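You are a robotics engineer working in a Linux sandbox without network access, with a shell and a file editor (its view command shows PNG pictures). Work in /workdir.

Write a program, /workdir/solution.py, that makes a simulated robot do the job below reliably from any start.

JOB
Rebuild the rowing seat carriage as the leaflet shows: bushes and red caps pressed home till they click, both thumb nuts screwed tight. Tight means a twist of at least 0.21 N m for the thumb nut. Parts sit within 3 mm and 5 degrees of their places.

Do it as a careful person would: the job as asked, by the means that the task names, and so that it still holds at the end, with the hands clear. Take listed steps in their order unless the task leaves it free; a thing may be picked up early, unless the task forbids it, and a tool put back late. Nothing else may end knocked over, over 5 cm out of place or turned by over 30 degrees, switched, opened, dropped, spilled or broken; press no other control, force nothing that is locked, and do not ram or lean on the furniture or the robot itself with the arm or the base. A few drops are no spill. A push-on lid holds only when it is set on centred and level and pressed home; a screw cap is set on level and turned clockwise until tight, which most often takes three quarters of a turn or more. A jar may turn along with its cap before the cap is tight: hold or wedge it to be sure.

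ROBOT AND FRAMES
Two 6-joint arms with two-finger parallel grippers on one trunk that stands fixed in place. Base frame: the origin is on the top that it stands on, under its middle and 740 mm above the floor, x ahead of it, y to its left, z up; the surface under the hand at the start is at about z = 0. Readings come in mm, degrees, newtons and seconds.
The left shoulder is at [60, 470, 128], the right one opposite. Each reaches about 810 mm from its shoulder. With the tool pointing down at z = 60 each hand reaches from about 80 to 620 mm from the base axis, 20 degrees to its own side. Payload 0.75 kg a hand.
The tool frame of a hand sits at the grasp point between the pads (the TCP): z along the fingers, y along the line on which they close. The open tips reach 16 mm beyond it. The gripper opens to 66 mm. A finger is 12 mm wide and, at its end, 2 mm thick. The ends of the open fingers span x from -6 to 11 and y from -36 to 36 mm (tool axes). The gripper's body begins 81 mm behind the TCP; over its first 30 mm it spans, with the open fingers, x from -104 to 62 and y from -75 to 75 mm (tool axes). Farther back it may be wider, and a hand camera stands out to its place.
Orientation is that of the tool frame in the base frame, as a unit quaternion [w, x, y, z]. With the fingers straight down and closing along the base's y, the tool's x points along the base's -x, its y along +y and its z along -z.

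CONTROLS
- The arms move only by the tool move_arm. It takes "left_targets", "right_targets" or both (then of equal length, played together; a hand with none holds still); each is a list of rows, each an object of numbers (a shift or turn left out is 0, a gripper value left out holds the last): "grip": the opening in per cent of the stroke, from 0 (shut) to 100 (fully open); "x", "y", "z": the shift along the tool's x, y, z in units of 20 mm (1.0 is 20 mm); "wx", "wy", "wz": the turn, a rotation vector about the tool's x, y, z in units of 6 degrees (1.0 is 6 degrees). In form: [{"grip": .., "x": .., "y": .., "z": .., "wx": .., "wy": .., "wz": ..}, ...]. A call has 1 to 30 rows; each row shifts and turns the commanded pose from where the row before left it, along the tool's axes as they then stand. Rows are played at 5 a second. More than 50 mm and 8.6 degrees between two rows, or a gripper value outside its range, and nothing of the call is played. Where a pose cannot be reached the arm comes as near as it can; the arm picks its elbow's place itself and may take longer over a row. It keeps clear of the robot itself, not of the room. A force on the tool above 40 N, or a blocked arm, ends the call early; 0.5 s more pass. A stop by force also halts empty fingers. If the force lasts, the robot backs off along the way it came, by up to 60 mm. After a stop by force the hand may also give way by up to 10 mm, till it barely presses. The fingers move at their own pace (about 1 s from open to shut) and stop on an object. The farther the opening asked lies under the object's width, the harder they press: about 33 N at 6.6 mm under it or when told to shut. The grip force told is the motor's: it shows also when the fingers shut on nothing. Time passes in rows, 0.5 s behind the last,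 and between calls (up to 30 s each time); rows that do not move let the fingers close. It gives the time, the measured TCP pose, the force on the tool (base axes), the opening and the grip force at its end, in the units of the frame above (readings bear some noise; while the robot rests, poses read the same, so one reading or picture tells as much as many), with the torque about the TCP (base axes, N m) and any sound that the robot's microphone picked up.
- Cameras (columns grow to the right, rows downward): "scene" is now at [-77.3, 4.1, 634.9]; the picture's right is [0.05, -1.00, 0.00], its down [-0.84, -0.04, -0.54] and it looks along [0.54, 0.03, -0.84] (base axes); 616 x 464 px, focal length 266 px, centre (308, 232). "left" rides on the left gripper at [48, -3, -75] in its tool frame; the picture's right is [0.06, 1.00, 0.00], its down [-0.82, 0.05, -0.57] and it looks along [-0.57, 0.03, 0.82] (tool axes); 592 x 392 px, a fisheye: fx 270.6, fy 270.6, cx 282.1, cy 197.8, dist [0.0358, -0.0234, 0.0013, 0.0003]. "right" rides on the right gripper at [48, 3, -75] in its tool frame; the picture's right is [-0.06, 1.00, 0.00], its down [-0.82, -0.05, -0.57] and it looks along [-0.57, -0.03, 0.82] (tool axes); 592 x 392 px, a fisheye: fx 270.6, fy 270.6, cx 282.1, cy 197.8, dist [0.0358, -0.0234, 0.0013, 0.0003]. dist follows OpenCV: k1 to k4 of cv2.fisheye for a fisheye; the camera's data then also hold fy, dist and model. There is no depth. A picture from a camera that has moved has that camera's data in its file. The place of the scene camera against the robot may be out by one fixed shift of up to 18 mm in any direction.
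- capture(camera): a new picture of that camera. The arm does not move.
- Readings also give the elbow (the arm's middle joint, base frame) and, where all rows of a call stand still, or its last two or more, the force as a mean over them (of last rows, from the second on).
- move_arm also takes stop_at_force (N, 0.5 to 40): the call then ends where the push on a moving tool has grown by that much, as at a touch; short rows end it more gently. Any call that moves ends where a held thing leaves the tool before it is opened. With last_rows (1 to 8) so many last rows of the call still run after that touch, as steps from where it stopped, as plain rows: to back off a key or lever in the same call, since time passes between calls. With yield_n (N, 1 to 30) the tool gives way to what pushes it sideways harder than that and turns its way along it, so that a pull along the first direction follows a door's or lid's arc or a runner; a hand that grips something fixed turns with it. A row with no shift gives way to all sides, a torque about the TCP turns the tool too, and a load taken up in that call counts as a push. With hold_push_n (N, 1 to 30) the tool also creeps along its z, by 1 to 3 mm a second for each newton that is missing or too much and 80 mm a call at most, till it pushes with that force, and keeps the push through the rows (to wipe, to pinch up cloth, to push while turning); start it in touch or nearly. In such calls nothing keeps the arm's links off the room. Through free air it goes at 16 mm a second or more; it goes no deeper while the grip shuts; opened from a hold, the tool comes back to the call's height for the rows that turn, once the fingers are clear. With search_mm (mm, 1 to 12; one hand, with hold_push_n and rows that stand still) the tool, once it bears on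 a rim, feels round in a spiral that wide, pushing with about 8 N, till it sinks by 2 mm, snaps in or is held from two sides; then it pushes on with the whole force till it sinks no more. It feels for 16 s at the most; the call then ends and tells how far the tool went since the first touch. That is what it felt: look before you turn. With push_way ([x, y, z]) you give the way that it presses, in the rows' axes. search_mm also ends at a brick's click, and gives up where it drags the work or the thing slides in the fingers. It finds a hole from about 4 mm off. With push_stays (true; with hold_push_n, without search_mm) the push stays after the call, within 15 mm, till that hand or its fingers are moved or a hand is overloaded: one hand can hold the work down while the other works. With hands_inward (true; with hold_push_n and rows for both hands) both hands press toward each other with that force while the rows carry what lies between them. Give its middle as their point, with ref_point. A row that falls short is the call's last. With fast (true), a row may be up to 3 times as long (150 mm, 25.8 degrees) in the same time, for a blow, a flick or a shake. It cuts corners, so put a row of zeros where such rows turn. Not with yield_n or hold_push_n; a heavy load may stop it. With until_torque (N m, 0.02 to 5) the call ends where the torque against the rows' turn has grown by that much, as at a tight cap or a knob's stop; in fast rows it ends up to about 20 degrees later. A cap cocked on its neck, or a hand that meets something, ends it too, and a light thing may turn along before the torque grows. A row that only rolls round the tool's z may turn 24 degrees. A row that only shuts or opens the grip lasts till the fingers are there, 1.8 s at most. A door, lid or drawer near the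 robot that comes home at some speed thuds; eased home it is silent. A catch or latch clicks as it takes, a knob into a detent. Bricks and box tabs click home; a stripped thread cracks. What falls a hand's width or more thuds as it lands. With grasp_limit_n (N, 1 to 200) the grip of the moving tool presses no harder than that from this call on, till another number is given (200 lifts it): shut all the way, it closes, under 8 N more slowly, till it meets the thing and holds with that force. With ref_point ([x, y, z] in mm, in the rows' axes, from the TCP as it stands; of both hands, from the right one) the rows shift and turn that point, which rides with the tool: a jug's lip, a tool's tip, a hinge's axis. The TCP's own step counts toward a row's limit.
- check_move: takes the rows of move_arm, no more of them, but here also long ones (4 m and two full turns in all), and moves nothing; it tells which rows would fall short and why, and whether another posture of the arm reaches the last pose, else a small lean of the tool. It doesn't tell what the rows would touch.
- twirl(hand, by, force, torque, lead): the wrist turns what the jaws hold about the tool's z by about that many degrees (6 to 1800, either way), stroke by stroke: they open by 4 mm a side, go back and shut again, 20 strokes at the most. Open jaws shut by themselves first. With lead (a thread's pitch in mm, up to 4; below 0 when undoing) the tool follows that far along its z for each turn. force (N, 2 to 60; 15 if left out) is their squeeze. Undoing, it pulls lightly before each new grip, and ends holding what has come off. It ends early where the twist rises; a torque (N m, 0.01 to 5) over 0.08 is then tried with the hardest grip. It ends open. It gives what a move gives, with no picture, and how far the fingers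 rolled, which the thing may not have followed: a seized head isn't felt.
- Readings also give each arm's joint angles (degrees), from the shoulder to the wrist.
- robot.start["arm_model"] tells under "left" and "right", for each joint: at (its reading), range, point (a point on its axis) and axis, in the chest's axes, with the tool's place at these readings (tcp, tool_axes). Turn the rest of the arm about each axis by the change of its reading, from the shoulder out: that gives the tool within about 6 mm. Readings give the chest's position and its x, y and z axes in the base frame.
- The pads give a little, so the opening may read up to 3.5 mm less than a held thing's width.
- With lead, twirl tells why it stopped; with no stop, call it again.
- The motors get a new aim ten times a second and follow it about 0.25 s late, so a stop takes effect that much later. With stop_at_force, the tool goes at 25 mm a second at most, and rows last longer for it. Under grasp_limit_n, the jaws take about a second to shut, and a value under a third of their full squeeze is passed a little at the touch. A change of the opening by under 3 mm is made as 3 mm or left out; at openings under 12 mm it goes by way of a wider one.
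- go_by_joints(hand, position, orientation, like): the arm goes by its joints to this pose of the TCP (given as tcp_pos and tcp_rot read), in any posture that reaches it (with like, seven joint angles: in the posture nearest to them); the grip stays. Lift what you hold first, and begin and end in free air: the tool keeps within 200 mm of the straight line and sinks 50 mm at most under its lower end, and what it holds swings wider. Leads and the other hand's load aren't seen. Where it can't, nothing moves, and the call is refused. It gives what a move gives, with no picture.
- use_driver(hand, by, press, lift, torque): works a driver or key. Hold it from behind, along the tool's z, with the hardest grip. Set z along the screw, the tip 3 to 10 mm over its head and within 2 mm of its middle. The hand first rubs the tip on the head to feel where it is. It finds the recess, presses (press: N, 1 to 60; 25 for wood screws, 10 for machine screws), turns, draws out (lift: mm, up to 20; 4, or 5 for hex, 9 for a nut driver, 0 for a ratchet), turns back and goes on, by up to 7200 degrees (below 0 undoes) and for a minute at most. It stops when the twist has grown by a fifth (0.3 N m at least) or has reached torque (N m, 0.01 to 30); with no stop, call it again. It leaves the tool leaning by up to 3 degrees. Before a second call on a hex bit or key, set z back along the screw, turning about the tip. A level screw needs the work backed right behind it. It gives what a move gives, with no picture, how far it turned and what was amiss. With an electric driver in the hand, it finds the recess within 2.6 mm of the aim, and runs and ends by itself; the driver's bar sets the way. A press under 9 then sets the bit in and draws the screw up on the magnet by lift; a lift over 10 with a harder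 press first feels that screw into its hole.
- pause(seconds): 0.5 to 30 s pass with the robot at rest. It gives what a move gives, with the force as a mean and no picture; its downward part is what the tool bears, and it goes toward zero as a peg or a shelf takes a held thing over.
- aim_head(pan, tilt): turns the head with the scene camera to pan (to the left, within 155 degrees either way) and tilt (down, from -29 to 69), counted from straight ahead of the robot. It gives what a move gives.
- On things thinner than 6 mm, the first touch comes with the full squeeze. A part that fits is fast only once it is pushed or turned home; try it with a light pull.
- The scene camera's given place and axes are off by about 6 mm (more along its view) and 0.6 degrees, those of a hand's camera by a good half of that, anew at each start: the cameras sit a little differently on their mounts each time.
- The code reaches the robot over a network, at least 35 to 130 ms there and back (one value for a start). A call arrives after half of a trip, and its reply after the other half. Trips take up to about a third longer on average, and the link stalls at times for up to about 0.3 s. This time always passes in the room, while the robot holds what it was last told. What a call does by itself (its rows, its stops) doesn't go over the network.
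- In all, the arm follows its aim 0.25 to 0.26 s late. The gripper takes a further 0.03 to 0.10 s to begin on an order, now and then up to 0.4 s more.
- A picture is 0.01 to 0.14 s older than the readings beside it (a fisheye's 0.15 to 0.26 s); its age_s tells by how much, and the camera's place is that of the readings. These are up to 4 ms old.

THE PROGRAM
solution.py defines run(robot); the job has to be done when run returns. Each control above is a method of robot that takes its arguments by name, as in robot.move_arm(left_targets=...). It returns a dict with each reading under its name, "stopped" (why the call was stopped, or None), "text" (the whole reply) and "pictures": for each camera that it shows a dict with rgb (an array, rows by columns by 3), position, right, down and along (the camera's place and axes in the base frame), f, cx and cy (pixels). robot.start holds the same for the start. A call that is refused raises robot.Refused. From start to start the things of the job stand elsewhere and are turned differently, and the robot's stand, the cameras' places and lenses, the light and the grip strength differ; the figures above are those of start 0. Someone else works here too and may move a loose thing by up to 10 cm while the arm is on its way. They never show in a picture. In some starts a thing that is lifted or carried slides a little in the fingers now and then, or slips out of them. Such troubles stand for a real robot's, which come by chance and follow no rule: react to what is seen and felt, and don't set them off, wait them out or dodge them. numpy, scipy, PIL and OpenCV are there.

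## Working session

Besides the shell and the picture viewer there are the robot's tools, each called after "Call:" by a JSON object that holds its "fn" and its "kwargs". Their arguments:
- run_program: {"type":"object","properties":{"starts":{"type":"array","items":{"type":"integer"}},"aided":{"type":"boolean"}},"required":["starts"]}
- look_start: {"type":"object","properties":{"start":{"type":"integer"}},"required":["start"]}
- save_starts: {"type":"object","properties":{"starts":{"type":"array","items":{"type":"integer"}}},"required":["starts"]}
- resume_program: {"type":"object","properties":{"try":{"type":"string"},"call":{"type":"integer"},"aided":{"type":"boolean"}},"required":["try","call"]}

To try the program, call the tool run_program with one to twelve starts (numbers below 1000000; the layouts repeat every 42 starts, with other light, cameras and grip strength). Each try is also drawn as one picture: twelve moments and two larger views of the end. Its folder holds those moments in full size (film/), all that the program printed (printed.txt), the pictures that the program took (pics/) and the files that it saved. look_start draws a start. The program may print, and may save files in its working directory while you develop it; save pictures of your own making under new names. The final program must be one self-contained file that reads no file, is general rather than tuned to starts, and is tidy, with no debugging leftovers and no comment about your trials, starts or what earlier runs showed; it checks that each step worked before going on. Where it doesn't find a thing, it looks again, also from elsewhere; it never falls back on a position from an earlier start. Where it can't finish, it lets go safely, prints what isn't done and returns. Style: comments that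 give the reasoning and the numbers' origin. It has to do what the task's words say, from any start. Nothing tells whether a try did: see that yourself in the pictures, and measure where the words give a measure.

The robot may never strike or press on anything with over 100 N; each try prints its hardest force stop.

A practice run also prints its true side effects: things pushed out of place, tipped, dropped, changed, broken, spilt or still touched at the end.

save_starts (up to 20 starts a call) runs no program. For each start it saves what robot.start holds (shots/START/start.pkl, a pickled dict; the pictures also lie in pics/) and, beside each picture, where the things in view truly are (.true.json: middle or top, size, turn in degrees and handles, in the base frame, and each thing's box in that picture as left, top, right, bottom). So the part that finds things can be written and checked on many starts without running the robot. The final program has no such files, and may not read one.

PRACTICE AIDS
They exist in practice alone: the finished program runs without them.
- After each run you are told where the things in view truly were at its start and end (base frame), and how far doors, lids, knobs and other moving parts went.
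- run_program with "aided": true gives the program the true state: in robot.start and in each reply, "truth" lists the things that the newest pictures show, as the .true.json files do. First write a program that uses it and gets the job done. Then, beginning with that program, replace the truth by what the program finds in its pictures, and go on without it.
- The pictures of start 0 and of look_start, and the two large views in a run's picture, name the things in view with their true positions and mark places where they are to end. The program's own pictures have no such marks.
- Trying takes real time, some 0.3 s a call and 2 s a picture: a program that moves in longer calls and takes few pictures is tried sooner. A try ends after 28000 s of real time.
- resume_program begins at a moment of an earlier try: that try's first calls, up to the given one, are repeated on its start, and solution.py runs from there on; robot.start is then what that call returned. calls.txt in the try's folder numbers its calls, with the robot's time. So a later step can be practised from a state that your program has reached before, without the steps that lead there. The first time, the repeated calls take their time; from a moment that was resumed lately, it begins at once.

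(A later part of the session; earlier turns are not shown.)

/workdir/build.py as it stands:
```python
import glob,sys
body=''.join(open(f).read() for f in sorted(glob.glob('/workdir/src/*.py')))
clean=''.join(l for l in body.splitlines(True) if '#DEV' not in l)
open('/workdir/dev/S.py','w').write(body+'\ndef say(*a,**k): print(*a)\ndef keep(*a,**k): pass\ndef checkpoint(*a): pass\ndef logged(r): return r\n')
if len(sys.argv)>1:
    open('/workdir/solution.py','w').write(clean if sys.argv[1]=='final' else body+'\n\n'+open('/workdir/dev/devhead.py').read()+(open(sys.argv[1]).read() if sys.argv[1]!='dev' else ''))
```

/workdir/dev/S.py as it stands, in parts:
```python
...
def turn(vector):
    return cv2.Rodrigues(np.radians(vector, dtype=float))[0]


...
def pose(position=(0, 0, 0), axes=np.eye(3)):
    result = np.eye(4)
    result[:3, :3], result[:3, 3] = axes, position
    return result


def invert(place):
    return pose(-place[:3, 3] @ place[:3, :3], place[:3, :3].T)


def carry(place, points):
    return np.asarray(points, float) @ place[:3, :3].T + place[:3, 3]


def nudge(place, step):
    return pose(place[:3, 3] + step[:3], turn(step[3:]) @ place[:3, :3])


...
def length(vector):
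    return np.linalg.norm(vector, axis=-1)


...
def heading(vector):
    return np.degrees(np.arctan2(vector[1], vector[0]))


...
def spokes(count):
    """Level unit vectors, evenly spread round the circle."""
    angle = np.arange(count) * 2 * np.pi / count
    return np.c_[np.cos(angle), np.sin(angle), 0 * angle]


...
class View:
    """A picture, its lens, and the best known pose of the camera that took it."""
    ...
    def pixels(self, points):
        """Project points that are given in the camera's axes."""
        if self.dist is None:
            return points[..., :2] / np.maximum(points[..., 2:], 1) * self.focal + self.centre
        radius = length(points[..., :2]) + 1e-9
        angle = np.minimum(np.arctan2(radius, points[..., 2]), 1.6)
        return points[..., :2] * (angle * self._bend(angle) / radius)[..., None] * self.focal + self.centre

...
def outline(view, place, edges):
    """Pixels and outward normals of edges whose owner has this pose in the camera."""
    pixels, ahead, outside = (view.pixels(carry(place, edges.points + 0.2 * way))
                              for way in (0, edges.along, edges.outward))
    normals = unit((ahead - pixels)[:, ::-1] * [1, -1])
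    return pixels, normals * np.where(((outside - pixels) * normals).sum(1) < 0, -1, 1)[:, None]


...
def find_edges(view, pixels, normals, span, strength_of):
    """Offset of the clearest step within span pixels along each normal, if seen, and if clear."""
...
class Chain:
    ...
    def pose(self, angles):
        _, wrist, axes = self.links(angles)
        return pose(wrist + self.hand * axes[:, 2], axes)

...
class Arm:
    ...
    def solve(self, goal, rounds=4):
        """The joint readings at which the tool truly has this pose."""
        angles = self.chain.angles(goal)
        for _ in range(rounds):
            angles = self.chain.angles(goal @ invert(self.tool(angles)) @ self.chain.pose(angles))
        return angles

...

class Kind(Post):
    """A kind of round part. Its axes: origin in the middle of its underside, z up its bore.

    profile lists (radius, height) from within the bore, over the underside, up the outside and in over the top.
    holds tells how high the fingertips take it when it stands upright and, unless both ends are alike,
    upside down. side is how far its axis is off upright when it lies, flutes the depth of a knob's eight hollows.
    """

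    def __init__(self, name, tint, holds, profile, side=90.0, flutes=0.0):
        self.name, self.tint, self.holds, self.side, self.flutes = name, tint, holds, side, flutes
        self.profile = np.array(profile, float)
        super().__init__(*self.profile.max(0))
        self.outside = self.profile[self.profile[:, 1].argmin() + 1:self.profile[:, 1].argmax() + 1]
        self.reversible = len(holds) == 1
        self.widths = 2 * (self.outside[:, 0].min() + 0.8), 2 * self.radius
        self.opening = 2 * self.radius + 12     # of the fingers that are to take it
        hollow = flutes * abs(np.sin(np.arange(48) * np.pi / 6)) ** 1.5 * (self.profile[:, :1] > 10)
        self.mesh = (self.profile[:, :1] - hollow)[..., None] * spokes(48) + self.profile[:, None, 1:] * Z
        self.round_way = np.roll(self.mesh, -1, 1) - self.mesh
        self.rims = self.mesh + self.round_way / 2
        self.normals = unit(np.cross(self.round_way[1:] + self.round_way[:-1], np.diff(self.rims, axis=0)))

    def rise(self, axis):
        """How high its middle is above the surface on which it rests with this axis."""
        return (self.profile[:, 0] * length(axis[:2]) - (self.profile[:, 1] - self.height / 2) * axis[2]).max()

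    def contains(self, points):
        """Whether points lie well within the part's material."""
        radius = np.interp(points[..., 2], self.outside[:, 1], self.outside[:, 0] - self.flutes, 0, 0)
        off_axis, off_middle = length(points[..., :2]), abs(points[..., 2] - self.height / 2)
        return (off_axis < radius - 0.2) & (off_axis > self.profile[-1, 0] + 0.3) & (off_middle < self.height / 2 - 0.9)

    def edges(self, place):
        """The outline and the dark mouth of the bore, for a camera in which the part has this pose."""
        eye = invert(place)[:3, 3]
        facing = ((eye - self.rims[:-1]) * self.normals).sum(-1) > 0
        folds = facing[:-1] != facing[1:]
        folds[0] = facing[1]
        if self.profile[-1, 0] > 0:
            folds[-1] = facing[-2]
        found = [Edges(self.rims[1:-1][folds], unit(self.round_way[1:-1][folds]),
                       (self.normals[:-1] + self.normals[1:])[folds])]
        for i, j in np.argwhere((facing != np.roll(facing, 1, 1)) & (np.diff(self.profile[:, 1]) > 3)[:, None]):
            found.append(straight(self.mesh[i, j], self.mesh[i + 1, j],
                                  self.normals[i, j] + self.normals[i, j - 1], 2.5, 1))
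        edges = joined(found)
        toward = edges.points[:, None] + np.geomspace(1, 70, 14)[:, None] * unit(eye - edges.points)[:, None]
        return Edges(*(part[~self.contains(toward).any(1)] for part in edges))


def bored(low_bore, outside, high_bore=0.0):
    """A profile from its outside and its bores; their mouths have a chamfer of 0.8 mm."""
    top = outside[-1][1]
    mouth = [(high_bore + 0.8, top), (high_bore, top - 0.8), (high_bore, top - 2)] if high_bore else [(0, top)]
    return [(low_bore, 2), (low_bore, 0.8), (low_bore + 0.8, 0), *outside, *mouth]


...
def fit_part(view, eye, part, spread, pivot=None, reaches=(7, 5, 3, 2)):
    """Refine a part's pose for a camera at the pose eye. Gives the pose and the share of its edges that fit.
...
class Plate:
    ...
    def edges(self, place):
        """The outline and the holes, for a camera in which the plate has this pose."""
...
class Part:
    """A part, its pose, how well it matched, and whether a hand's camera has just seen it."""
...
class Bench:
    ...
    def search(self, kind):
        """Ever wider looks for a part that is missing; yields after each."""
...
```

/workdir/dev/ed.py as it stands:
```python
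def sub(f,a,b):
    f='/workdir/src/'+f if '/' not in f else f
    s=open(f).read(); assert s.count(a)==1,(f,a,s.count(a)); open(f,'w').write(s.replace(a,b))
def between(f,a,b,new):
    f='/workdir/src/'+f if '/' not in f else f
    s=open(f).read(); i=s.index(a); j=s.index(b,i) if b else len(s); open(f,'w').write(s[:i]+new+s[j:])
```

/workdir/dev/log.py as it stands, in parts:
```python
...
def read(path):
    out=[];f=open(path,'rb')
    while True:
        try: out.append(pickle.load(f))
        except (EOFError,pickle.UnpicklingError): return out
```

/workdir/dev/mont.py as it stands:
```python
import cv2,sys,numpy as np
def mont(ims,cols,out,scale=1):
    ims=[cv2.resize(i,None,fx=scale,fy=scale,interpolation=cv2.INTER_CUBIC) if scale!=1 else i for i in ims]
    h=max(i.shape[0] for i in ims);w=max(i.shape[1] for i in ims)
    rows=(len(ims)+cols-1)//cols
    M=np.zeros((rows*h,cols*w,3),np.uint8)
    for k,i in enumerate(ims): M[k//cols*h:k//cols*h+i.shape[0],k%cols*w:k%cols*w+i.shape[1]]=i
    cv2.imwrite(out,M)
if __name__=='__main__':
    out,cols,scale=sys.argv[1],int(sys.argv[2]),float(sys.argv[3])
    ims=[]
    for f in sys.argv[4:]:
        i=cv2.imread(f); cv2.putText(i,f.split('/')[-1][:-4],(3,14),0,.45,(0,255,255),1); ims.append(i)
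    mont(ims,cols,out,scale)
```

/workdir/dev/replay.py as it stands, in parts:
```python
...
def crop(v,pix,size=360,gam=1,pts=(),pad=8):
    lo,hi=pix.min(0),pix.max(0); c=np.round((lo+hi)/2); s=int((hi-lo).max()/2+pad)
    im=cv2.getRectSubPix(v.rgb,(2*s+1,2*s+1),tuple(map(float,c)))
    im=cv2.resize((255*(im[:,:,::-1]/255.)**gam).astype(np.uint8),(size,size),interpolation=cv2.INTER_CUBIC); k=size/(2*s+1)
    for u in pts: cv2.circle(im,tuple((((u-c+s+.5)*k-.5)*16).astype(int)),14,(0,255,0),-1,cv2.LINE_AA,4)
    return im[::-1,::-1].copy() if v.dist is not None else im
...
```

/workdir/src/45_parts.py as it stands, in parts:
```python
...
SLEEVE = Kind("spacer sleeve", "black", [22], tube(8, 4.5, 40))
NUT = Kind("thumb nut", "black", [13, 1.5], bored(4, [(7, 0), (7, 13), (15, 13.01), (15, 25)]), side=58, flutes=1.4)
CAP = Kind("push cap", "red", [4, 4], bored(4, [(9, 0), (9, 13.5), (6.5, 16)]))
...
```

View /workdir/tmp/a.png

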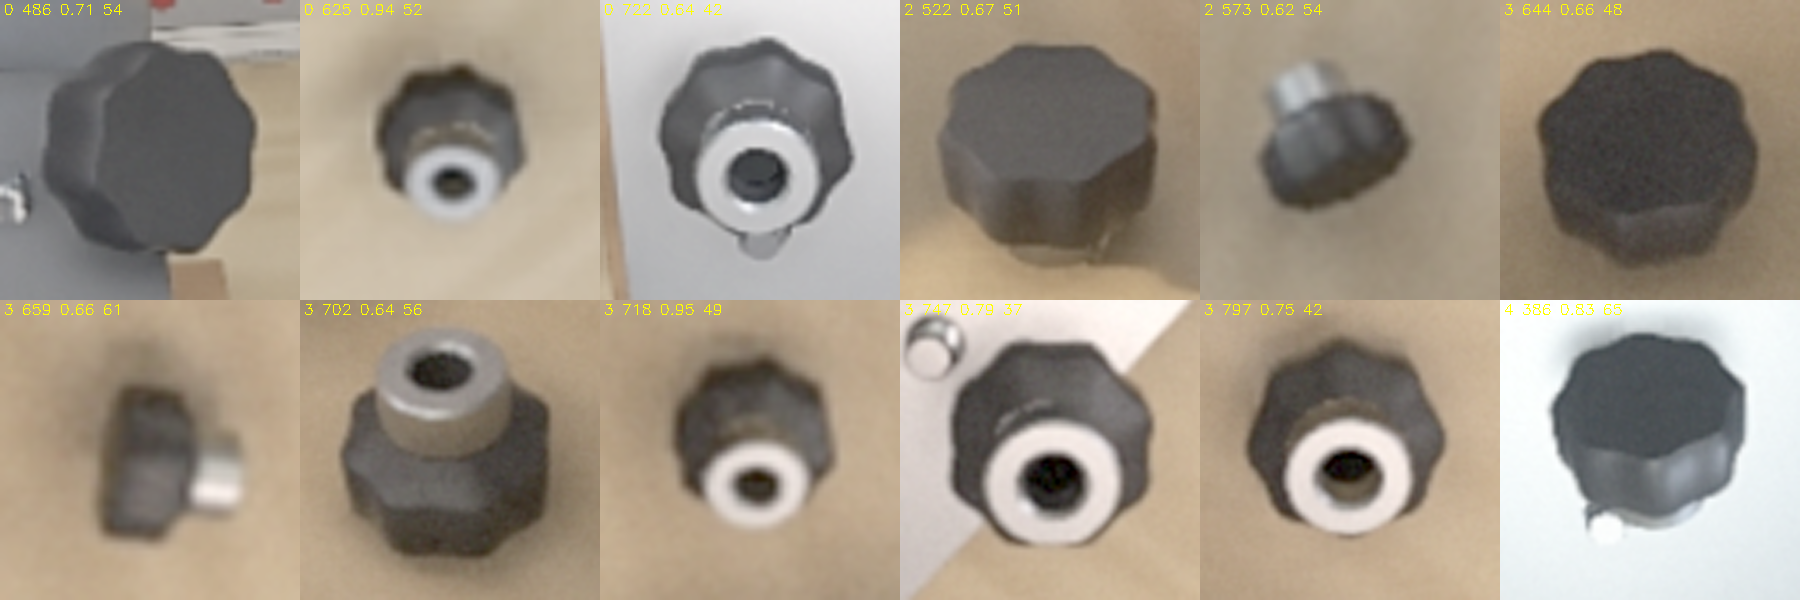

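```bash
cd /workdir/dev; python3 - <<'E'
from ed import *
between('45_parts.py','        hollow = flutes','        self.round_way','''        self.mesh = self.fluted(self.profile[:, :1], spokes(48))[..., None] * spokes(48) + self.profile[:, None, 1:] * Z
''')
sub('45_parts.py','''    def rise(self''','''    def fluted(self, radius, points):
        """A radius of the profile, less the knob's hollow in the direction of these points."""
        wave = np.sin(4 * np.arctan2(points[..., 1], points[..., 0]))
        return radius - self.flutes * abs(wave) ** POWER * (radius > 10)

    def rise(self''')
sub('45_parts.py','''radius = np.interp(points[..., 2], self.outside[:, 1], self.outside[:, 0] - self.flutes, 0, 0)''','''radius = self.fluted(np.interp(points[..., 2], self.outside[:, 1], self.outside[:, 0], 0, 0), points)''')
sub('45_parts.py','np.geomspace(1, 70, 14)','np.geomspace(1, 60, 24)')
sub('45_parts.py','class Kind(Post)','POWER = 1.5\nclass Kind(Post)')
E
python3 ../build.py; cat > t36.py <<'E'
from replay import *
import S,pickle,time
from mont import mont
from scipy.optimize import least_squares
D=pickle.load(open('/workdir/tmp/nuts.pkl','rb'))
def make(p):
    R,fl,pw,zb,zh,rh,ch,H=p; S.POWER=pw
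    return Kind("thumb nut","black",[13,1.5],bored(3.5,[(rh,0),(rh,zh),(R,zb),(R,H-ch),(R-ch,H)]),flutes=fl)
p0=np.array([15,1.4,1.5,13,9,7.8,.5,25.])
kind=make(p0); V=[]
for s,p,k in D:
    v=View(p); v.usable=np.unpackbits(k['usable'])[:v.usable.size].reshape(v.usable.shape).astype(np.float32); v.n=k['n']
    P=invert(k['eye'])@k['result']
    if length(P[:3,3])>150: continue
    up=k['pivot'] is None and k['result'][2,2]>.99
    held=k['pivot'] is not None and k['result'][2,2]<-.95
    best=None
    if up: starts=[k['result']]; spread=[3,3,3,.3,.3,10]
    elif held:
        r=k['result']; starts=[pose([0,0,29],turn(Y*180))]; spread=[3,.5,3,.6,2,5]
    else:
        r=k['result']; mid=carry(r,[0,0,12.5]); starts=[]
        for t in(90,180):
            ax=turn(Z*heading(r[:3,2]))@turn(Y*t); starts.append(pose(mid-12.5*ax[:,2],ax))
        spread=[4,4,4,8,8,8]
    pl,sh=max((fit_part(v,k['eye'],Part(kind,st),spread) for st in starts),key=lambda x:x[1])
    if sh>.7: V.append([v,k['eye'],pl,'up' if up else 'held' if held else 'other',spread,sh,s])
print(len(V),[(t,sum(x[3]==t for x in V),np.mean([x[5] for x in V if x[3]==t]).round(2)) for t in('up','held','other')])
pickle.dump(V,open('/workdir/tmp/nutsV.pkl','wb'))
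E
time python3 t36.py
```

```text
132 [('up', 39, np.float64(0.85)), ('held', 81, np.float64(0.88)), ('other', 12, np.float64(0.86))]
real	0m36.570s
user	0m33.469s
sys	0m4.980s
```

```bash
cd /workdir/dev; cat > t37.py <<'E'
from replay import *
import S,pickle,time
from mont import mont
V=pickle.load(open('/workdir/tmp/nutsV.pkl','rb'))
def make(p):
    R,fl,pw,zb,zh,rh,ch,H=p; S.POWER=pw
    return Kind("thumb nut","black",[13,1.5],bored(3.5,[(rh,0),(rh,zh),(R,zb),(R,H-ch),(R-ch,H)]),flutes=fl)
p=np.array([15,1.4,1.5,13,9,7.8,.5,25.]); prior=np.array([.15,.5,.5,2,2,1,.5,.5]); p0=p.copy()
for it in range(6):
    kind=make(p); kinds=[]
    for i in range(8): q=p.copy(); q[i]+=.05; kinds.append(make(q))
    H=np.diag(1/prior**2); g=(p0-p)/prior**2; rs=[]
    for x in V:
        v,eye,pl,t,spread,sh,s=x; S.POWER=p[2]
        pl,sh=fit_part(v,eye,Part(kind,pl),np.array(spread)*[1,1,1,.5,.3,1],reaches=(3,3,2,2)); x[2]=pl; x[5]=sh
        P=invert(eye)@pl; e=kind.edges(P); px,n=outline(v,P,e); off,seen,clear=find_edges(v,px,n,1.5,any_change)
        J=[]
        for i,k in enumerate(kinds):
            S.POWER=p[2]+.05*(i==2); q=k.edges(P).points; d=length(e.points[:,None]-q[None]); j=d.argmin(1); ok=d.min(1)<.2
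            J.append(((v.pixels(carry(P,q[j]))-px)*n).sum(1)/.05*ok)
        J=np.array(J).T; c=pose(Part(kind,pl).middle)
        A=np.array([((v.pixels(carry(invert(eye)@nudge(c,d)@invert(c)@pl,e.points))-px)*n).sum(1)/.05 for d in .05*np.eye(6)]).T*spread
        w=clear/(1+(off/.6)**2)**2*.2/.25**2
        B=np.linalg.inv(A.T@(A*w[:,None])+np.eye(6)); W=np.diag(w)-(A*w[:,None])@B@(A*w[:,None]).T
        H+=J.T@W@J; g+=J.T@W@off; rs+=list(off[clear])
    p=p+np.linalg.solve(H,g); p[6]=max(p[6],.05); print(p,np.sqrt(np.diag(np.linalg.inv(H))),np.median(np.abs(rs)),np.mean([x[5] for x in V]))
pickle.dump(V,open('/workdir/tmp/nutsV2.pkl','wb'))
kind=make(p); ims=[]
for v,eye,pl,t,*_ in [x for x in V if x[3]=='other'][:9]+[x for x in V if x[3]=='held'][::14]+[x for x in V if x[3]=='up'][::14]:
    P=invert(eye)@pl; ims.append(crop(v,np.clip(v.pixels(carry(P,kind.hull)),0,[592,392]),300,.55,v.pixels(carry(P,kind.edges(P).points))))
mont(ims,6,'/workdir/tmp/a.png')
E
time python3 t37.py
```

```text
[15.11  1.42  1.65 13.31  9.    7.86  0.97 25.09] [0.04 0.01 0.05 0.24 2.   0.15 0.28 0.29] 0.21972815769478568 0.876770587380276
[15.16  1.43  1.74 13.51  9.    7.89  1.16 25.08] [0.04 0.01 0.06 0.22 2.   0.14 0.28 0.28] 0.180150566420704 0.8941249892697748
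[15.19  1.43  1.77 13.57  9.    7.97  1.22 24.97] [0.04 0.01 0.06 0.22 2.   0.14 0.29 0.3 ] 0.17249262677860294 0.8961004959759507
[15.2   1.43  1.78 13.54  9.    8.05  1.26 24.87] [0.04 0.01 0.06 0.25 2.   0.16 0.3  0.3 ] 0.16993028489857287 0.8963598435222506
[15.19  1.43  1.8  13.49  9.    8.12  1.25 24.74] [0.04 0.01 0.06 0.24 2.   0.15 0.27 0.24] 0.1628413291407964 0.8963215491873961
[15.19  1.43  1.82 13.42  9.    8.18  1.32 24.72] [0.05 0.01 0.06 0.25 2.   0.16 0.3  0.31] 0.16527092666186124 0.898079414462945
real	1m1.656s
user	0m59.901s
sys	0m3.709s
```

View /workdir/tmp/a.png

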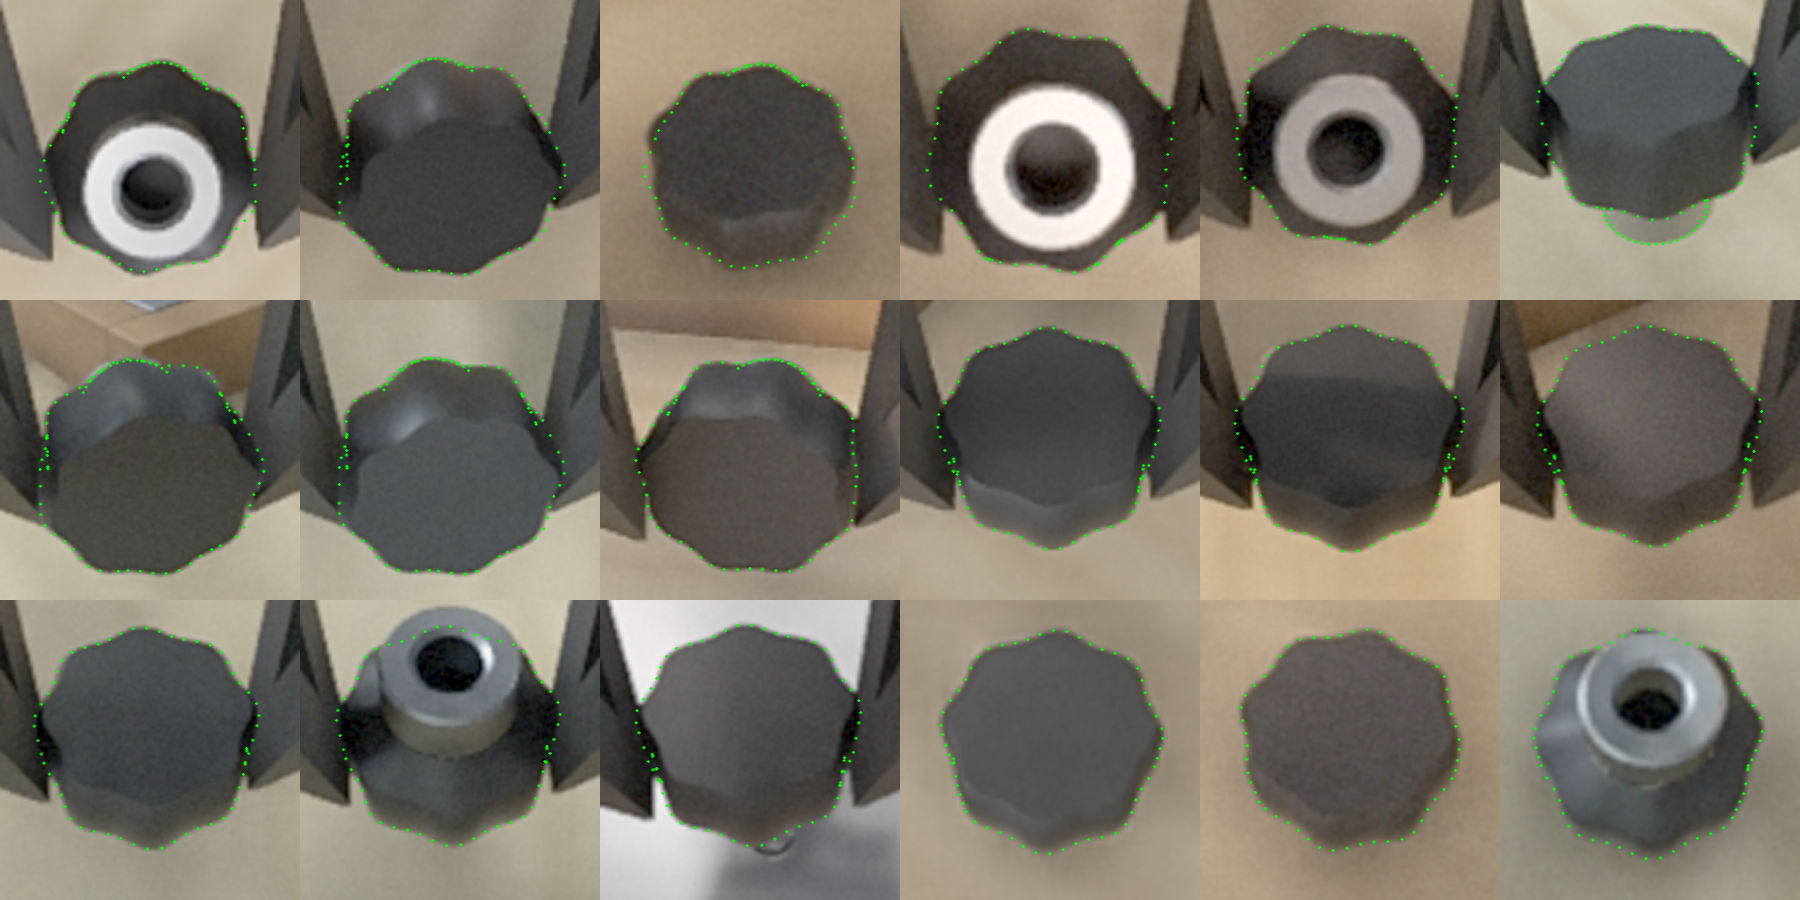

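```bash
cd /workdir/dev; python3 - <<'E'
from ed import *
sub('45_parts.py','POWER = 1.5\n','')
sub('45_parts.py','abs(wave) ** POWER','wave ** 2')
sub('45_parts.py','''bored(4, [(7, 0), (7, 13), (15, 13.01), (15, 25)]), side=58, flutes=1.4)''','''bored(3.4, [(8, 0), (8, 8.5), (15.15, 13.4), (15.15, 23.9), (14, 25)]), flutes=1.43)''')
E
cat > t38.py <<'E'
import re,sys,numpy as np,glob
np.set_printoptions(precision=1,suppress=True,linewidth=200)
st={}
for f in sorted(glob.glob(f'/workdir/runs/{sys.argv[1]}_start*/notes.txt')):
    prev=None
    for l in open(f):
        if ' grip ' in l: prev=None
        m=re.search(r'\[(\d+) .*load (\D+) ([\d.]+) \[(.*?)\] \[(.*?)\] ([\d.]+)',l)
        if m:
            v=np.array((m[4]+' '+m[5]).split(),float)
            if prev is not None:
                d=v-prev; st.setdefault(m[2],[[],[]])[0].append(d)
                if (abs(d[:3]).max()>1.2 or abs(d[3:]).max()>3) and (m[2]!='thumb nut' or len(sys.argv)>2): print(f[14:25],m[1],m[2],m[3],d,v)
            else: st.setdefault(m[2],[[],[]])[1].append(np.r_[v,float(m[3])*10])
            prev=v
for k,(d,v) in st.items(): print(k,len(d),'change',1.5*np.median(np.abs(d),0),'first',np.median(v,0),1.5*np.median(abs(v-np.median(v,0)),0))
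E
python3 t38.py 016
```

```text
016_start0/ 338 spacer sleeve 0.95 [ 0.3  0.1 -1.3  0.8 -0.2  0. ] [  6.1  -0.   36.9   0.8   0.  -57.3]
016_start1/ 165 bronze bush 0.85 [-1.3 -0.2  1.5  2.2 -0.1 -0.1] [  4.4   0.   23.3  -0.4  -0.3 -57.3]
016_start2/ 312 spacer sleeve 0.86 [ 0.5  0.1 -1.7  1.2 -0.1  0. ] [  2.5  -0.1  32.8   0.9   0.3 -57.3]
016_start3/ 202 bronze bush 0.79 [-0.1  0.1  3.4  0.   0.1  0. ] [  1.2   0.   24.8  -0.4  -0.2 -57.3]
016_start3/ 441 side plate 0.89 [-0.1  0.5 -1.5  0.  -1.4  0. ] [  1.6 -56.4  20.1  -0.1  -2.3 -57.3]
016_start4/ 346 side plate 0.80 [ 0.5  0.2  1.5 -3.5 -0.8 -0.1] [  2.  -57.7  24.8   0.1  -1.1 -57.3]
016_start5/ 161 bronze bush 0.81 [ 0.9 -0.1 -1.7 -0.6  0.   0. ] [  0.8  -0.   25.4  -0.5  -0.2 -57.3]
016_start5/ 189 bronze bush 0.87 [-0.3  0.  -1.4  0.5  0.1  0. ] [ -0.1   0.   19.9  -0.8   0.3 -57.3]
016_start5/ 193 bronze bush 0.82 [ 0.1 -0.1  1.3 -0.5 -0.1  0. ] [  0.1  -0.1  21.3  -1.8   0.1 -57.3]
016_start5/ 549 spacer sleeve 0.67 [ 2.9 -0.1 -8.8  2.3 -0.8  0.2] [  4.7  -0.3  29.3   5.5   0.4 -57. ]
016_start5/ 579 spacer sleeve 0.84 [ 0.4  0.  -1.4  1.  -0.2  0. ] [  1.1   0.   36.5   0.5   0.  -57.3]
016_start5/ 595 spacer sleeve 0.76 [ 0.4 -0.1 -1.5  1.2 -0.1  0. ] [  3.7  -0.2  36.5   0.5   0.3 -57.3]
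016_start6/ 402 side plate 0.73 [-0.2 -1.1 -7.9  1.6  7.4 -0.6] [ -0.4 -57.   20.3   2.7  -1.7 -57.2]
016_start7/ 200 bronze bush 0.86 [-3.5  0.1 -0.7 11.1  0.   1.1] [ -3.1   0.1  22.   10.9  -0.3 -56.2]
016_start9/ 570 push cap 1.00 [-0.9 -0.1  1.8  0.7  0.1 -0.8] [  4.9  -0.1  22.4 -41.7  -0.5 -39.3]
spacer ring 34 change [0.2 0.  0.3 0.4 0.1 0. ] first [  3.    0.   17.3   0.2   0.  -57.3   8.8] [1.1 0.  0.3 0.4 0.2 0.  0.4]
seat roller 35 change [0.  0.2 0.2 0.2 0.2 0. ] first [  2.7   0.   41.8   0.1   0.  -57.3   8. ] [1.7 0.2 1.6 0.3 0.3 0.  0.6]
bronze bush 44 change [0.2 0.2 0.3 0.4 0.2 0. ] first [  3.    0.   23.4  -0.6   0.  -57.3   8.8] [1.9 0.2 2.  1.  0.3 0.  0.8]
guide roller 34 change [0.1 0.2 0.2 0.2 0.3 0. ] first [  2.2  -0.1  23.4  -0.7   0.1 -57.3   9.4] [1.1 0.  1.7 0.6 0.3 0.  0.4]
spacer sleeve 24 change [0.2 0.  0.6 0.5 0.2 0. ] first [  2.5  -0.1  36.5   0.1   0.2 -57.3   8.4] [1.2 0.2 1.1 0.5 0.3 0.  1. ]
side plate 14 change [0.3 0.4 1.  0.1 1.  0. ] first [  1.5 -57.2  21.7   0.1  -0.6 -57.3   7.8] [0.6 0.4 2.4 0.3 0.3 0.  0.8]
thumb nut 111 change [0.6 0.2 0.6 0.9 0.3 0.2] first [  0.9   0.   28.3  -3.4   0.1 -56.1   6.4] [ 5.2  0.3  3.1 12.9  0.6  1.8  1.5]
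push cap 11 change [0.3 0.  0.5 0.5 0.  0. ] first [  0.9  -0.1  20.4   0.2   0.1 -57.3  10. ] [1.1 0.  0.5 0.7 0.2 0.  0. ]
```

```bash
cd /workdir; f(){ awk -v a=$2 -v b=$3 '{n=substr($1,2)+0} n>=a&&n<=b' runs/016_start$1/notes.txt | cut -c1-${4:-230}; echo; }; f 5 157 192 | grep -v sees; f 7 168 200| grep -v sees; f 1 195 215; f 0 240 249; f 2 109 118; f 3 92 101; f 9 26 37
```

```text
[157 p41 t312]    grip 27.00 33.00 [0.6, -0.5, 5.1]
[159 p42 t314]    load bronze bush 0.73 [-0.1  0.1 27.1] [  0.1  -0.2 -57.3] 27.00
[159 p42 t314] hand over 0.08 (array([200.,  60.,   0.]), 300)
[161 p43 t318]    load bronze bush 0.81 [ 0.8 -0.  25.4] [ -0.5  -0.2 -57.3] 27.00
[162 p43 t321]    reach [ 0.6 -1.  -8.3 -0.4 -0.   0.1] [-0.6, 0.9, 0.2] row 8 (left hand): the force on the tool changed 
[164 p43 t324] candidate bronze bush 0.01 right [199.4  61.1   8. ] [0. 0. 1.] 2.00 75.29 0
[168 p44 t335] candidate bronze bush -5.99 right [200.   61.5   8. ] [0. 0. 1.] 0.99 75.24 0
[170 p45 t337]    near 0.70 [-0.7 -1.1  1.4  0.   0.   0. ]
[171 p45 t339]    settle [ 1.   0.4  3.   0.3 -0.1 -0.1]
[172 p45 t341]    reach [-0.6  0.2  2.2  0.1 -0.2 -0. ] [0.0, 1.6, 0.3] 
[173 p45 t342]    grip 27.00 32.90 [0.3, -0.4, 2.8]
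[175 p46 t344]    load bronze bush 0.85 [ 0.2  0.  21.3] [ -1.4   0.1 -57.3] 27.00
[177 p47 t350]    load bronze bush 0.90 [ 0.2 -0.  21.3] [ -1.3   0.2 -57.3] 27.00
[177 p47 t350]    frame right 1.00 68 [-0.3 -0.  -0.  -0.1 -0.1 -0. ]
[178 p47 t352]    settle [-0.1 -2.7  7.5  0.7 -0.5 -0.1]
[179 p47 t353]    settle [-1.1 -0.1  3.3  0.2  0.   0.1]
[180 p47 t356]    reach [ -1.1  -0.5 -10.6  -0.7   0.4   0. ] [0.5, 0.7, 7.3] 
[181 p47 t373]    search stopped in row 3 (right hand): it sank and bears again, or is held from two sides; the commanded pose is now the measured one the right tool went since the first touch: [-2.8, -1.2, -9.8] [12.4 70.5 82.8]
[182 p47 t374]    reach [  0.1   0.4 -15.3  -1.6   0.9  -0.1] [-2.7, -5.9, -1.7] 
[183 p47 t383]    search stopped in row 3 (right hand): it sank and bears again, or is held from two sides; the commanded pose is now the measured one the right tool went since the first touch: [-2.0, -1.1, -8.8] [12.2 72.3 82.8]
[184 p47 t385]    reach [ -0.5   0.7 -13.9  -1.8   0.7   0. ] [-3.4, -5.0, -1.7] 
[185 p47 t402]    search stopped in row 3 (right hand): it sank and bears again, or is held from two sides; the commanded pose is now the measured one the right tool went since the first touch: [-2.8, -0.8, -8.6] [12.3 71.8 83. ]
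[185 p47 t402] TROUBLE the bronze bush does not go over its pin
[189 p48 t410]    load bronze bush 0.87 [-0.1  0.  19.9] [ -0.8   0.3 -57.3] 26.60
[189 p48 t410]    frame right 1.00 53 [ 0.7  0.4 -0.2  0.1 -0.1 -0.1]
[191 p49 t413]    load bronze bush 0.92 [ 0. -0. 20.] [ -1.3   0.2 -57.3] 26.60
[191 p49 t413]    frame right 1.00 77 [ 0.1 -0.2 -0.  -0.   0.1  0. ]

[168 p43 t345]    load bronze bush 0.87 [ 2.9  0.1 26.4] [ -0.7  -0.2 -57.3] 26.90
[168 p43 t345] hand over 0.06 (array([200.,  60.,   0.]), 300)
[170 p44 t347]    load bronze bush 0.88 [ 2.6  0.1 26.5] [  0.4  -0.3 -57.3] 26.90
[171 p44 t350]    reach [-3.8  1.6 -8.1  0.5  0.3 -0.3] [0.1, 0.0, 0.0] row 9 (left hand): the force on the tool changed 
[173 p44 t352] candidate bronze bush 0.00 right [203.9  58.2   8. ] [0. 0. 1.] 2.00 74.77 0
[177 p45 t363] candidate bronze bush -6.00 right [204.8  61.5   8. ] [0. 0. 1.] 0.99 74.77 0
[179 p46 t366]    near 0.79 [-0.3 -0.8  1.5 -0.  -0.1 -0. ]
[180 p46 t367]    settle [ 2.   0.5  0.4  0.1 -0.1 -0.2]
[181 p46 t369]    settle [ 1.3 -0.1  0.5  0.1 -0.  -0.2]
[182 p46 t370]    reach [ 1.3  0.4  1.1  0.3  0.1 -0.2] [0.6, -1.2, 0.7] 
[183 p46 t371]    grip 27.20 32.90 [0.2, -0.4, 4.4]
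[185 p47 t373]    load bronze bush 0.92 [ 0.4  0.  22.8] [ -0.5  -0.3 -57.3] 27.20
[187 p48 t379]    load bronze bush 0.85 [ 0.4  0.  22.7] [ -0.2  -0.3 -57.3] 27.20
[187 p48 t379]    frame right 1.00 65 [-0.5 -0.1 -0.2 -0.  -0.   0. ]
[188 p48 t381]    settle [ 2.4 -0.7  5.   0.8 -0.5 -0.4]
[189 p48 t382]    settle [ 1.9 -0.4  5.5  0.3 -0.2  0.1]
[190 p48 t383]    settle [-1.1 -0.2 -1.2 -0.1 -0.1 -0. ]
[191 p48 t386]    reach [ -0.6  -1.2 -10.5  -1.1   0.7  -0.3] [0.6, -0.2, 10.8] 
[192 p48 t393]    search stopped in row 3 (right hand): it sank and bears again, or is held from two sides; the commanded pose is now the measured one the right tool went since the first touch: [-2.7, -3.1, -6.9] [11.8 68.6 85.8]
[193 p48 t395]    reach [  0.1  -0.3 -16.   -1.5   0.9  -0.4] [-4.1, -7.4, -1.8] 
[194 p48 t405]    search stopped in row 3 (right hand): it sank and bears again, or is held from two sides; the commanded pose is now the measured one the right tool went since the first touch: [-1.3, 0.3, -4.8] [12.8 74.8 87.6]
[195 p48 t407]    reach [ -2.   -3.3 -15.2  -2.2   1.1   0.1] [-2.0, -0.4, -0.3] 
[196 p48 t416]    search stopped in row 3 (right hand): it sank and bears again, or is held from two sides; the commanded pose is now the measured one the right tool went since the first touch: [-1.9, 0.2, -5.6] [13.7 75.  87.2]
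[196 p48 t416] TROUBLE the bronze bush does not go over its pin
[200 p49 t424]    load bronze bush 0.86 [-3.1  0.1 22. ] [ 10.9  -0.3 -56.2] 26.50
[200 p49 t424]    frame right 1.00 55 [ 0.2  0.6 -0.   0.2 -0.   0. ]

[195 p48 t362]    reach [ 0.  -0.1 -4.  -0.1  0.2 -0.1] [-3.3, -3.6, 3.0] 
[198 p49 t365]    check 0.82 [-1.  -0.4  6.4  0.  -0.2  0. ]
[201 p49 t371]    settle [ 0.8  0.5  0.5  0.  -0.2 -0.1]
[202 p49 t373]    reach [ 1.2  1.2  0.9  0.  -0.3 -0.2] [0.3, -0.4, 1.2] 
[203 p49 t374]    grip 31.30 33.20 [0.4, 0.8, 2.4]
[204 p49 t375]    reach [ 0.7  1.1 -8.5  0.   0.2 -0.1] [-1.1, 0.3, -0.6] row 4 (right hand): the force on the tool changed
[205 p49 t377]    reach [ 0.7  0.7 -8.5 -0.3  0.3 -0.2] [0.0, 1.1, 0.3] row 4 (right hand): the force on the tool changed
[208 p50 t380]    check 0.77 [-0.5 -0.7  5.8  0.  -0.1 -0. ]
[211 p50 t386]    settle [-0.4  0.5  0.5  0.2  0.   0.2]
[212 p50 t388]    reach [ 0.4  1.   0.8  0.2 -0.1  0.2] [0.7, 1.0, 1.0] 
[213 p50 t389]    grip 31.30 32.50 [-1.1, -0.4, 6.2]
[214 p50 t390]    reach [ 0.   0.9 -7.6 -0.3  0.2  0. ] [-0.5, 0.7, 0.1] row 4 (right hand): the force on the tool changed
[215 p50 t392]    reach [ 0.   0.8 -7.6 -0.3  0.2  0. ] [0.1, 0.4, -0.1] row 4 (right hand): the force on the tool changed

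[242 p58 t451]    sees guide roller [201.5  67.2  11. ] 0 0.90;
[242 p58 t451] candidate guide roller -5.99 right [201.5  67.2  11. ] [0. 0. 1.] 0.90 75.22 0
[244 p59 t453]    near 0.98 [-0.6 -2.8  2.7  0.1 -0.1 -0. ]
[245 p59 t455]    settle [ 0.5  0.5  4.1  0.5 -0.3 -0. ]
[246 p59 t456]    settle [-0.1  1.1  4.9  0.4  0.  -0. ]
[247 p59 t457]    settle [ 0.5  1.1  0.7  0.4 -0.1  0.2]
[248 p59 t460]    reach [-0.6 -1.4 -5.2 -0.6  0.1 -0.2] [-0.3, 1.5, 1.0] 
[248 p59 t460] TROUBLE the fingers met something above the guide roller

[109 p30 t213]    check 0.70 [ 0.1 -1.1 -0.2 -0.1 -0.2  0. ]
[109 p30 t213] STEP 3 seat roller
[109 p30 t213] candidate seat roller 6.33 right [383.2   4.8  24.9] [0. 0. 1.] 0.38 -49.23 0
[111 p31 t216]    sees bronze bush [416.  111.2   8. ] 0 0.92; seat roller [386.5   4.8  24.9] 0 0.81;
[111 p31 t216] candidate seat roller -4.88 right [386.5   4.8  24.9] [0. 0. 1.] 0.81 -79.50 0
[113 p32 t219]    near 0.81 [-2.  -0.6  1.8  0.1 -0.  -0. ]
[114 p32 t220]    settle [ 1.4  2.  12.   1.1 -0.6 -0.2]
[115 p32 t222]    settle [ 1.9 -1.  -0.5 -0.3 -0.4  0. ]
[116 p32 t223]    reach [  1.7  -2.  -27.1  -0.8  -0.2   0. ] [3.0, 5.7, 0.5] row 2 (right hand): the force on the tool changed
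[117 p32 t225]    reach [ 1.8 -1.  -9.  -0.8 -0.1  0.1] [1.6, 2.8, 1.2] 
[117 p32 t225] TROUBLE the fingers met something above the seat roller

[93 p26 t188]    sees seat roller [202.2  62.5  24.9] 0 0.77;
[93 p26 t188] candidate seat roller -6.00 right [202.2  62.5  24.9] [0. 0. 1.] 0.77 75.03 0
[95 p27 t190]    near 0.82 [ 0.9 -0.6  1.2  0.1  0.1 -0. ]
[96 p27 t192]    settle [ 4.7 -1.8 -0.9 -0.2 -0.3 -0.2]
[97 p27 t193]    settle [ 3.  -0.3  0.4  0.2 -0.3 -0.4]
[98 p27 t194]    settle [0.9 0.6 4.3 0.1 0.1 0. ]
[99 p27 t196]    settle [ 0.1 -0.5 -0.1 -0.1 -0.1  0.1]
[100 p27 t198]    reach [-0.5 -1.6 -4.2 -0.3  0.1 -0.3] [0.8, 0.7, 0.9] 
[100 p27 t198] TROUBLE the fingers met something above the seat roller

[26 p11 t63]    near 0.31 [-0.5 -0.3  0.  -1.8  0.  -0.5]
[26 p11 t63] candidate spacer ring -12.45 right [270.5   8.8  39. ] [0. 1. 0.] 0.60 270.00 -40
[28 p12 t65]    sees spacer ring [342.5  59.2   4. ] 0 0.91; spacer ring [331.2 110.5  11. ] 90 0.54; spacer ring [ 260.  -152.8   39. ] 90 0.42; spacer ring [282.5 148.8   4. ] 0 0.93; spacer ring [735.2 445.5   4. ] 0 0.59;
[28 p12 t65] candidate spacer ring -13.73 right [ 260.  -152.8   39. ] [1. 0. 0.] 0.42 180.00 -40
[31 p13 t76]    near 0.48 [  0.    0.5  -0.6  -0.  -12.2  -1.7]
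[32 p13 t78]    settle [ 0.3 -0.3  0.4 -0.1 -0.1 -0.2]
[33 p13 t80]    reach [ 0.6 -0.1  1.6 -0.1 -0.  -0.1] [1.1, 0.1, 0.7] 
[34 p13 t82]    grip 0.00 25.70 [-0.7, -1.7, 0.2]
[35 p13 t83] TROUBLE the fingers missed the spacer ring
```

```bash
cd /workdir/dev; cat > t39.py <<'E'
# collect all move calls with bookkeeping; strip pictures
from replay import *
import pickle,glob,sys
out={}
for f in sorted(glob.glob(f'/workdir/runs/{sys.argv[1]}_start*/log.pkl')):
    L=read(f)
    out[f.split('/')[-2]]=[(n,k,{a:b for a,b in r.items() if a not in('truth',) and (a!='pictures' or i==0)}|({'cam':{c:{a:b for a,b in p.items() if a!='rgb'} for c,p in r['pictures'].items()}} if 'pictures' in r and i else {})) for i,(n,k,r) in enumerate(L)]
pickle.dump(out,open(f'/workdir/tmp/moves{sys.argv[1]}.pkl','wb'))
E
python3 t39.py 016; python3 - <<'E'
import pickle,collections,re
D=pickle.load(open('/workdir/tmp/moves016.pkl','rb'))
c=collections.Counter()
for r,L in D.items():
    for n,k,x in L:
        if x.get('stopped'): c[n,re.sub(r'[\d.]+','#',x['stopped'])]+=1
for k,v in c.most_common(): print(v,k)
L=D['016_start5']
for i in(180,181,182): print(i,L[i][1],L[i][2]['text'],sep='\n')
E
```

```text
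279 ('move_arm', "stopped in row # (right hand): the force on the tool changed by as much as was asked; the commanded pose now lies on the row's line, as far along as the tool got")
66 ('move_arm', "stopped in row # (left hand): the force on the tool changed by as much as was asked; the commanded pose now lies on the row's line, as far along as the tool got")
17 ('move_arm', 'stopped in row # (right hand): it sank and bears again, or is held from two sides; the commanded pose is now the measured one')
15 ('twirl', 'the grip shut on nothing')
6 ('move_arm', 'stopped in row # (right hand): the force on the tool passed its limit at # N (the readings are from after the stop); the commanded pose is now the measured one')
6 ('twirl', 'the twist at the wrist rose to the torque asked for')
1 ('twirl', 'the jaws are shut, and hold nothing')
180
{'right_targets': [{'x': 0.0341330061394184, 'y': 0.005852024106720774, 'z': 0.36032515939311277, 'wx': 0.009749233265453539, 'wy': -0.015956926115605227, 'wz': -0.007473859042572778}, {'x': 0.0015214181170716396, 'y': -0.007609095124219163, 'z': 0.1964051302132353, 'wx': -0.002365577352285104, 'wy': 0.003545999019979386, 'wz': -0.005017570850828878}, {'x': 0.0344713271069642, 'y': -0.05983931526401594, 'z': 0.19616725893819048, 'wx': 0.0475874204069028, 'wy': 0.03507562014561893, 'wz': -0.004919762722208451}, {'x': 0.19230565286634577, 'y': -0.3066656097854735, 'z': 0.20084044541417784, 'wx': -0.0006923911815080538, 'wy': 0.002623609502417418, 'wz': -0.13148451458512211}, {'x': 0.0009227289019170155, 'y': -0.0062196246014342245, 'z': 0.18071235598478094, 'wx': -0.005164287583309305, 'wy': 0.008324466183215994, 'wz': -0.0038088192912201224}, {'x': 0.0003545290605366945, 'y': -0.002794044650267721, 'z': 0.07979795174931593, 'wx': -0.0006059907767526832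, 'wy': 0.0010509890173436111, 'wz': -0.0015905873075279838}, {}], 'stop_at_force': 14}
time_s: 355.6
left_tcp_pos: [228.6, 471.5, 327.7]
left_tcp_rot: [0.002, 0.001, 1.0, -0.001]
left_force: [0.8, -0.2, 1.2]
left_torque: [0.02, 0.02, 0.02]
left_width: 38.1
left_grip_force: 0.1
left_joint angles: [-0.7, -32.2, 0.0, 99.9, 0.1, 112.1, -0.8]
left_elbow: [-49.9, 469.1, 413.8]
right_tcp_pos: [335.1, -11.6, 111.2]
right_tcp_rot: [0.02, 0.693, 0.721, -0.006]
right_force: [0.5, 0.7, 7.3]
right_torque: [-0.03, 0.11, 0.01]
right_width: 27.0
right_grip_force: 32.8
right_joint angles: [59.8, 40.1, 0.0, 51.5, -2.0, 89.5, 147.6]
right_elbow: [180.0, -264.1, 318.9]
right joints allow a turn about the tool's z of: [20.0, -320.0]
chest position: [-0.0, 0.1, 127.9]
chest axes: [[1.0, 0.0, 0.0001], [0.0, 1.0, 0.0], [-0.0001, 0.0, 1.0]]
head pan, tilt: [0.1, 60.0]
181
{'right_targets': [{}, {}, {}], 'hold_push_n': 8, 'search_mm': 4}
time_s: 372.9
left_tcp_pos: [228.3, 471.7, 327.6]
left_tcp_rot: [0.002, 0.001, 1.0, -0.001]
left_force: [0.8, -0.2, -0.2]
left_mean force: [0.3, -0.26, 0.27]
left_torque: [-0.01, 0.02, 0.02]
left_width: 38.1
left_grip_force: 0.0
left_joint angles: [-0.7, -32.3, 0.0, 100.0, 0.1, 112.1, -0.8]
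left_elbow: [-50.2, 468.9, 413.0]
right_tcp_pos: [332.4, -12.7, 101.2]
right_tcp_rot: [0.012, 0.686, 0.727, 0.01]
right_force: [1.6, 3.4, 4.0]
right_mean force: [-0.49, -0.18, 8.67]
right_torque: [-0.02, 0.1, 0.04]
right_width: 26.6
right_grip_force: 33.5
right_joint angles: [59.9, 37.7, 0.0, 57.7, -1.6, 83.7, 146.7]
right_elbow: [176.1, -271.0, 329.1]
right joints allow a turn about the tool's z of: [20.0, -320.0]
the right tool went since the first touch: [-2.8, -1.2, -9.8]
chest position: [-0.0, 0.1, 127.9]
chest axes: [[1.0, 0.0, 0.0], [0.0, 1.0, 0.0], [0.0, 0.0, 1.0]]
head pan, tilt: [0.1, 60.0]
stopped in row 3 (right hand): it sank and bears again, or is held from two sides; the commanded pose is now the measured one
182
{'right_targets': [{'x': 0.11843938108634336, 'y': 0.07444265014099638, 'z': -0.6389047887486574, 'wx': -0.05594929941506011, 'wy': -0.04940629644749662, 'wz': 0.12087114321549704}, {'x': 0.002063481636166581, 'y': 0.02967931736906332, 'z': 0.010803616814819731, 'wx': 0.05369003170517778, 'wy': -0.12785461619351132, 'wz': 0.04819226276463747}, {}], 'stop_at_force': 14}
time_s: 374.5
left_tcp_pos: [228.3, 471.7, 327.6]
left_tcp_rot: [0.002, 0.001, 1.0, -0.001]
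left_force: [0.6, 0.1, 0.4]
left_torque: [0.01, 0.0, 0.04]
left_width: 38.1
left_grip_force: 0.1
left_joint angles: [-0.7, -32.3, 0.0, 100.0, 0.1, 112.1, -0.8]
left_elbow: [-50.2, 468.9, 413.0]
right_tcp_pos: [333.8, -12.7, 115.7]
right_tcp_rot: [0.018, 0.692, 0.722, 0.002]
right_force: [-2.7, -5.9, -1.7]
right_torque: [0.01, -0.02, 0.03]
right_width: 26.6
right_grip_force: 33.3
right_joint angles: [59.9, 38.7, 0.0, 53.1, -2.0, 88.4, 147.5]
right_elbow: [177.1, -268.1, 324.9]
right joints allow a turn about the tool's z of: [20.0, -320.0]
chest position: [-0.0, 0.1, 127.9]
chest axes: [[1.0, 0.0, 0.0], [0.0, 1.0, 0.0], [0.0, 0.0, 1.0]]
head pan, tilt: [0.1, 60.0]
```

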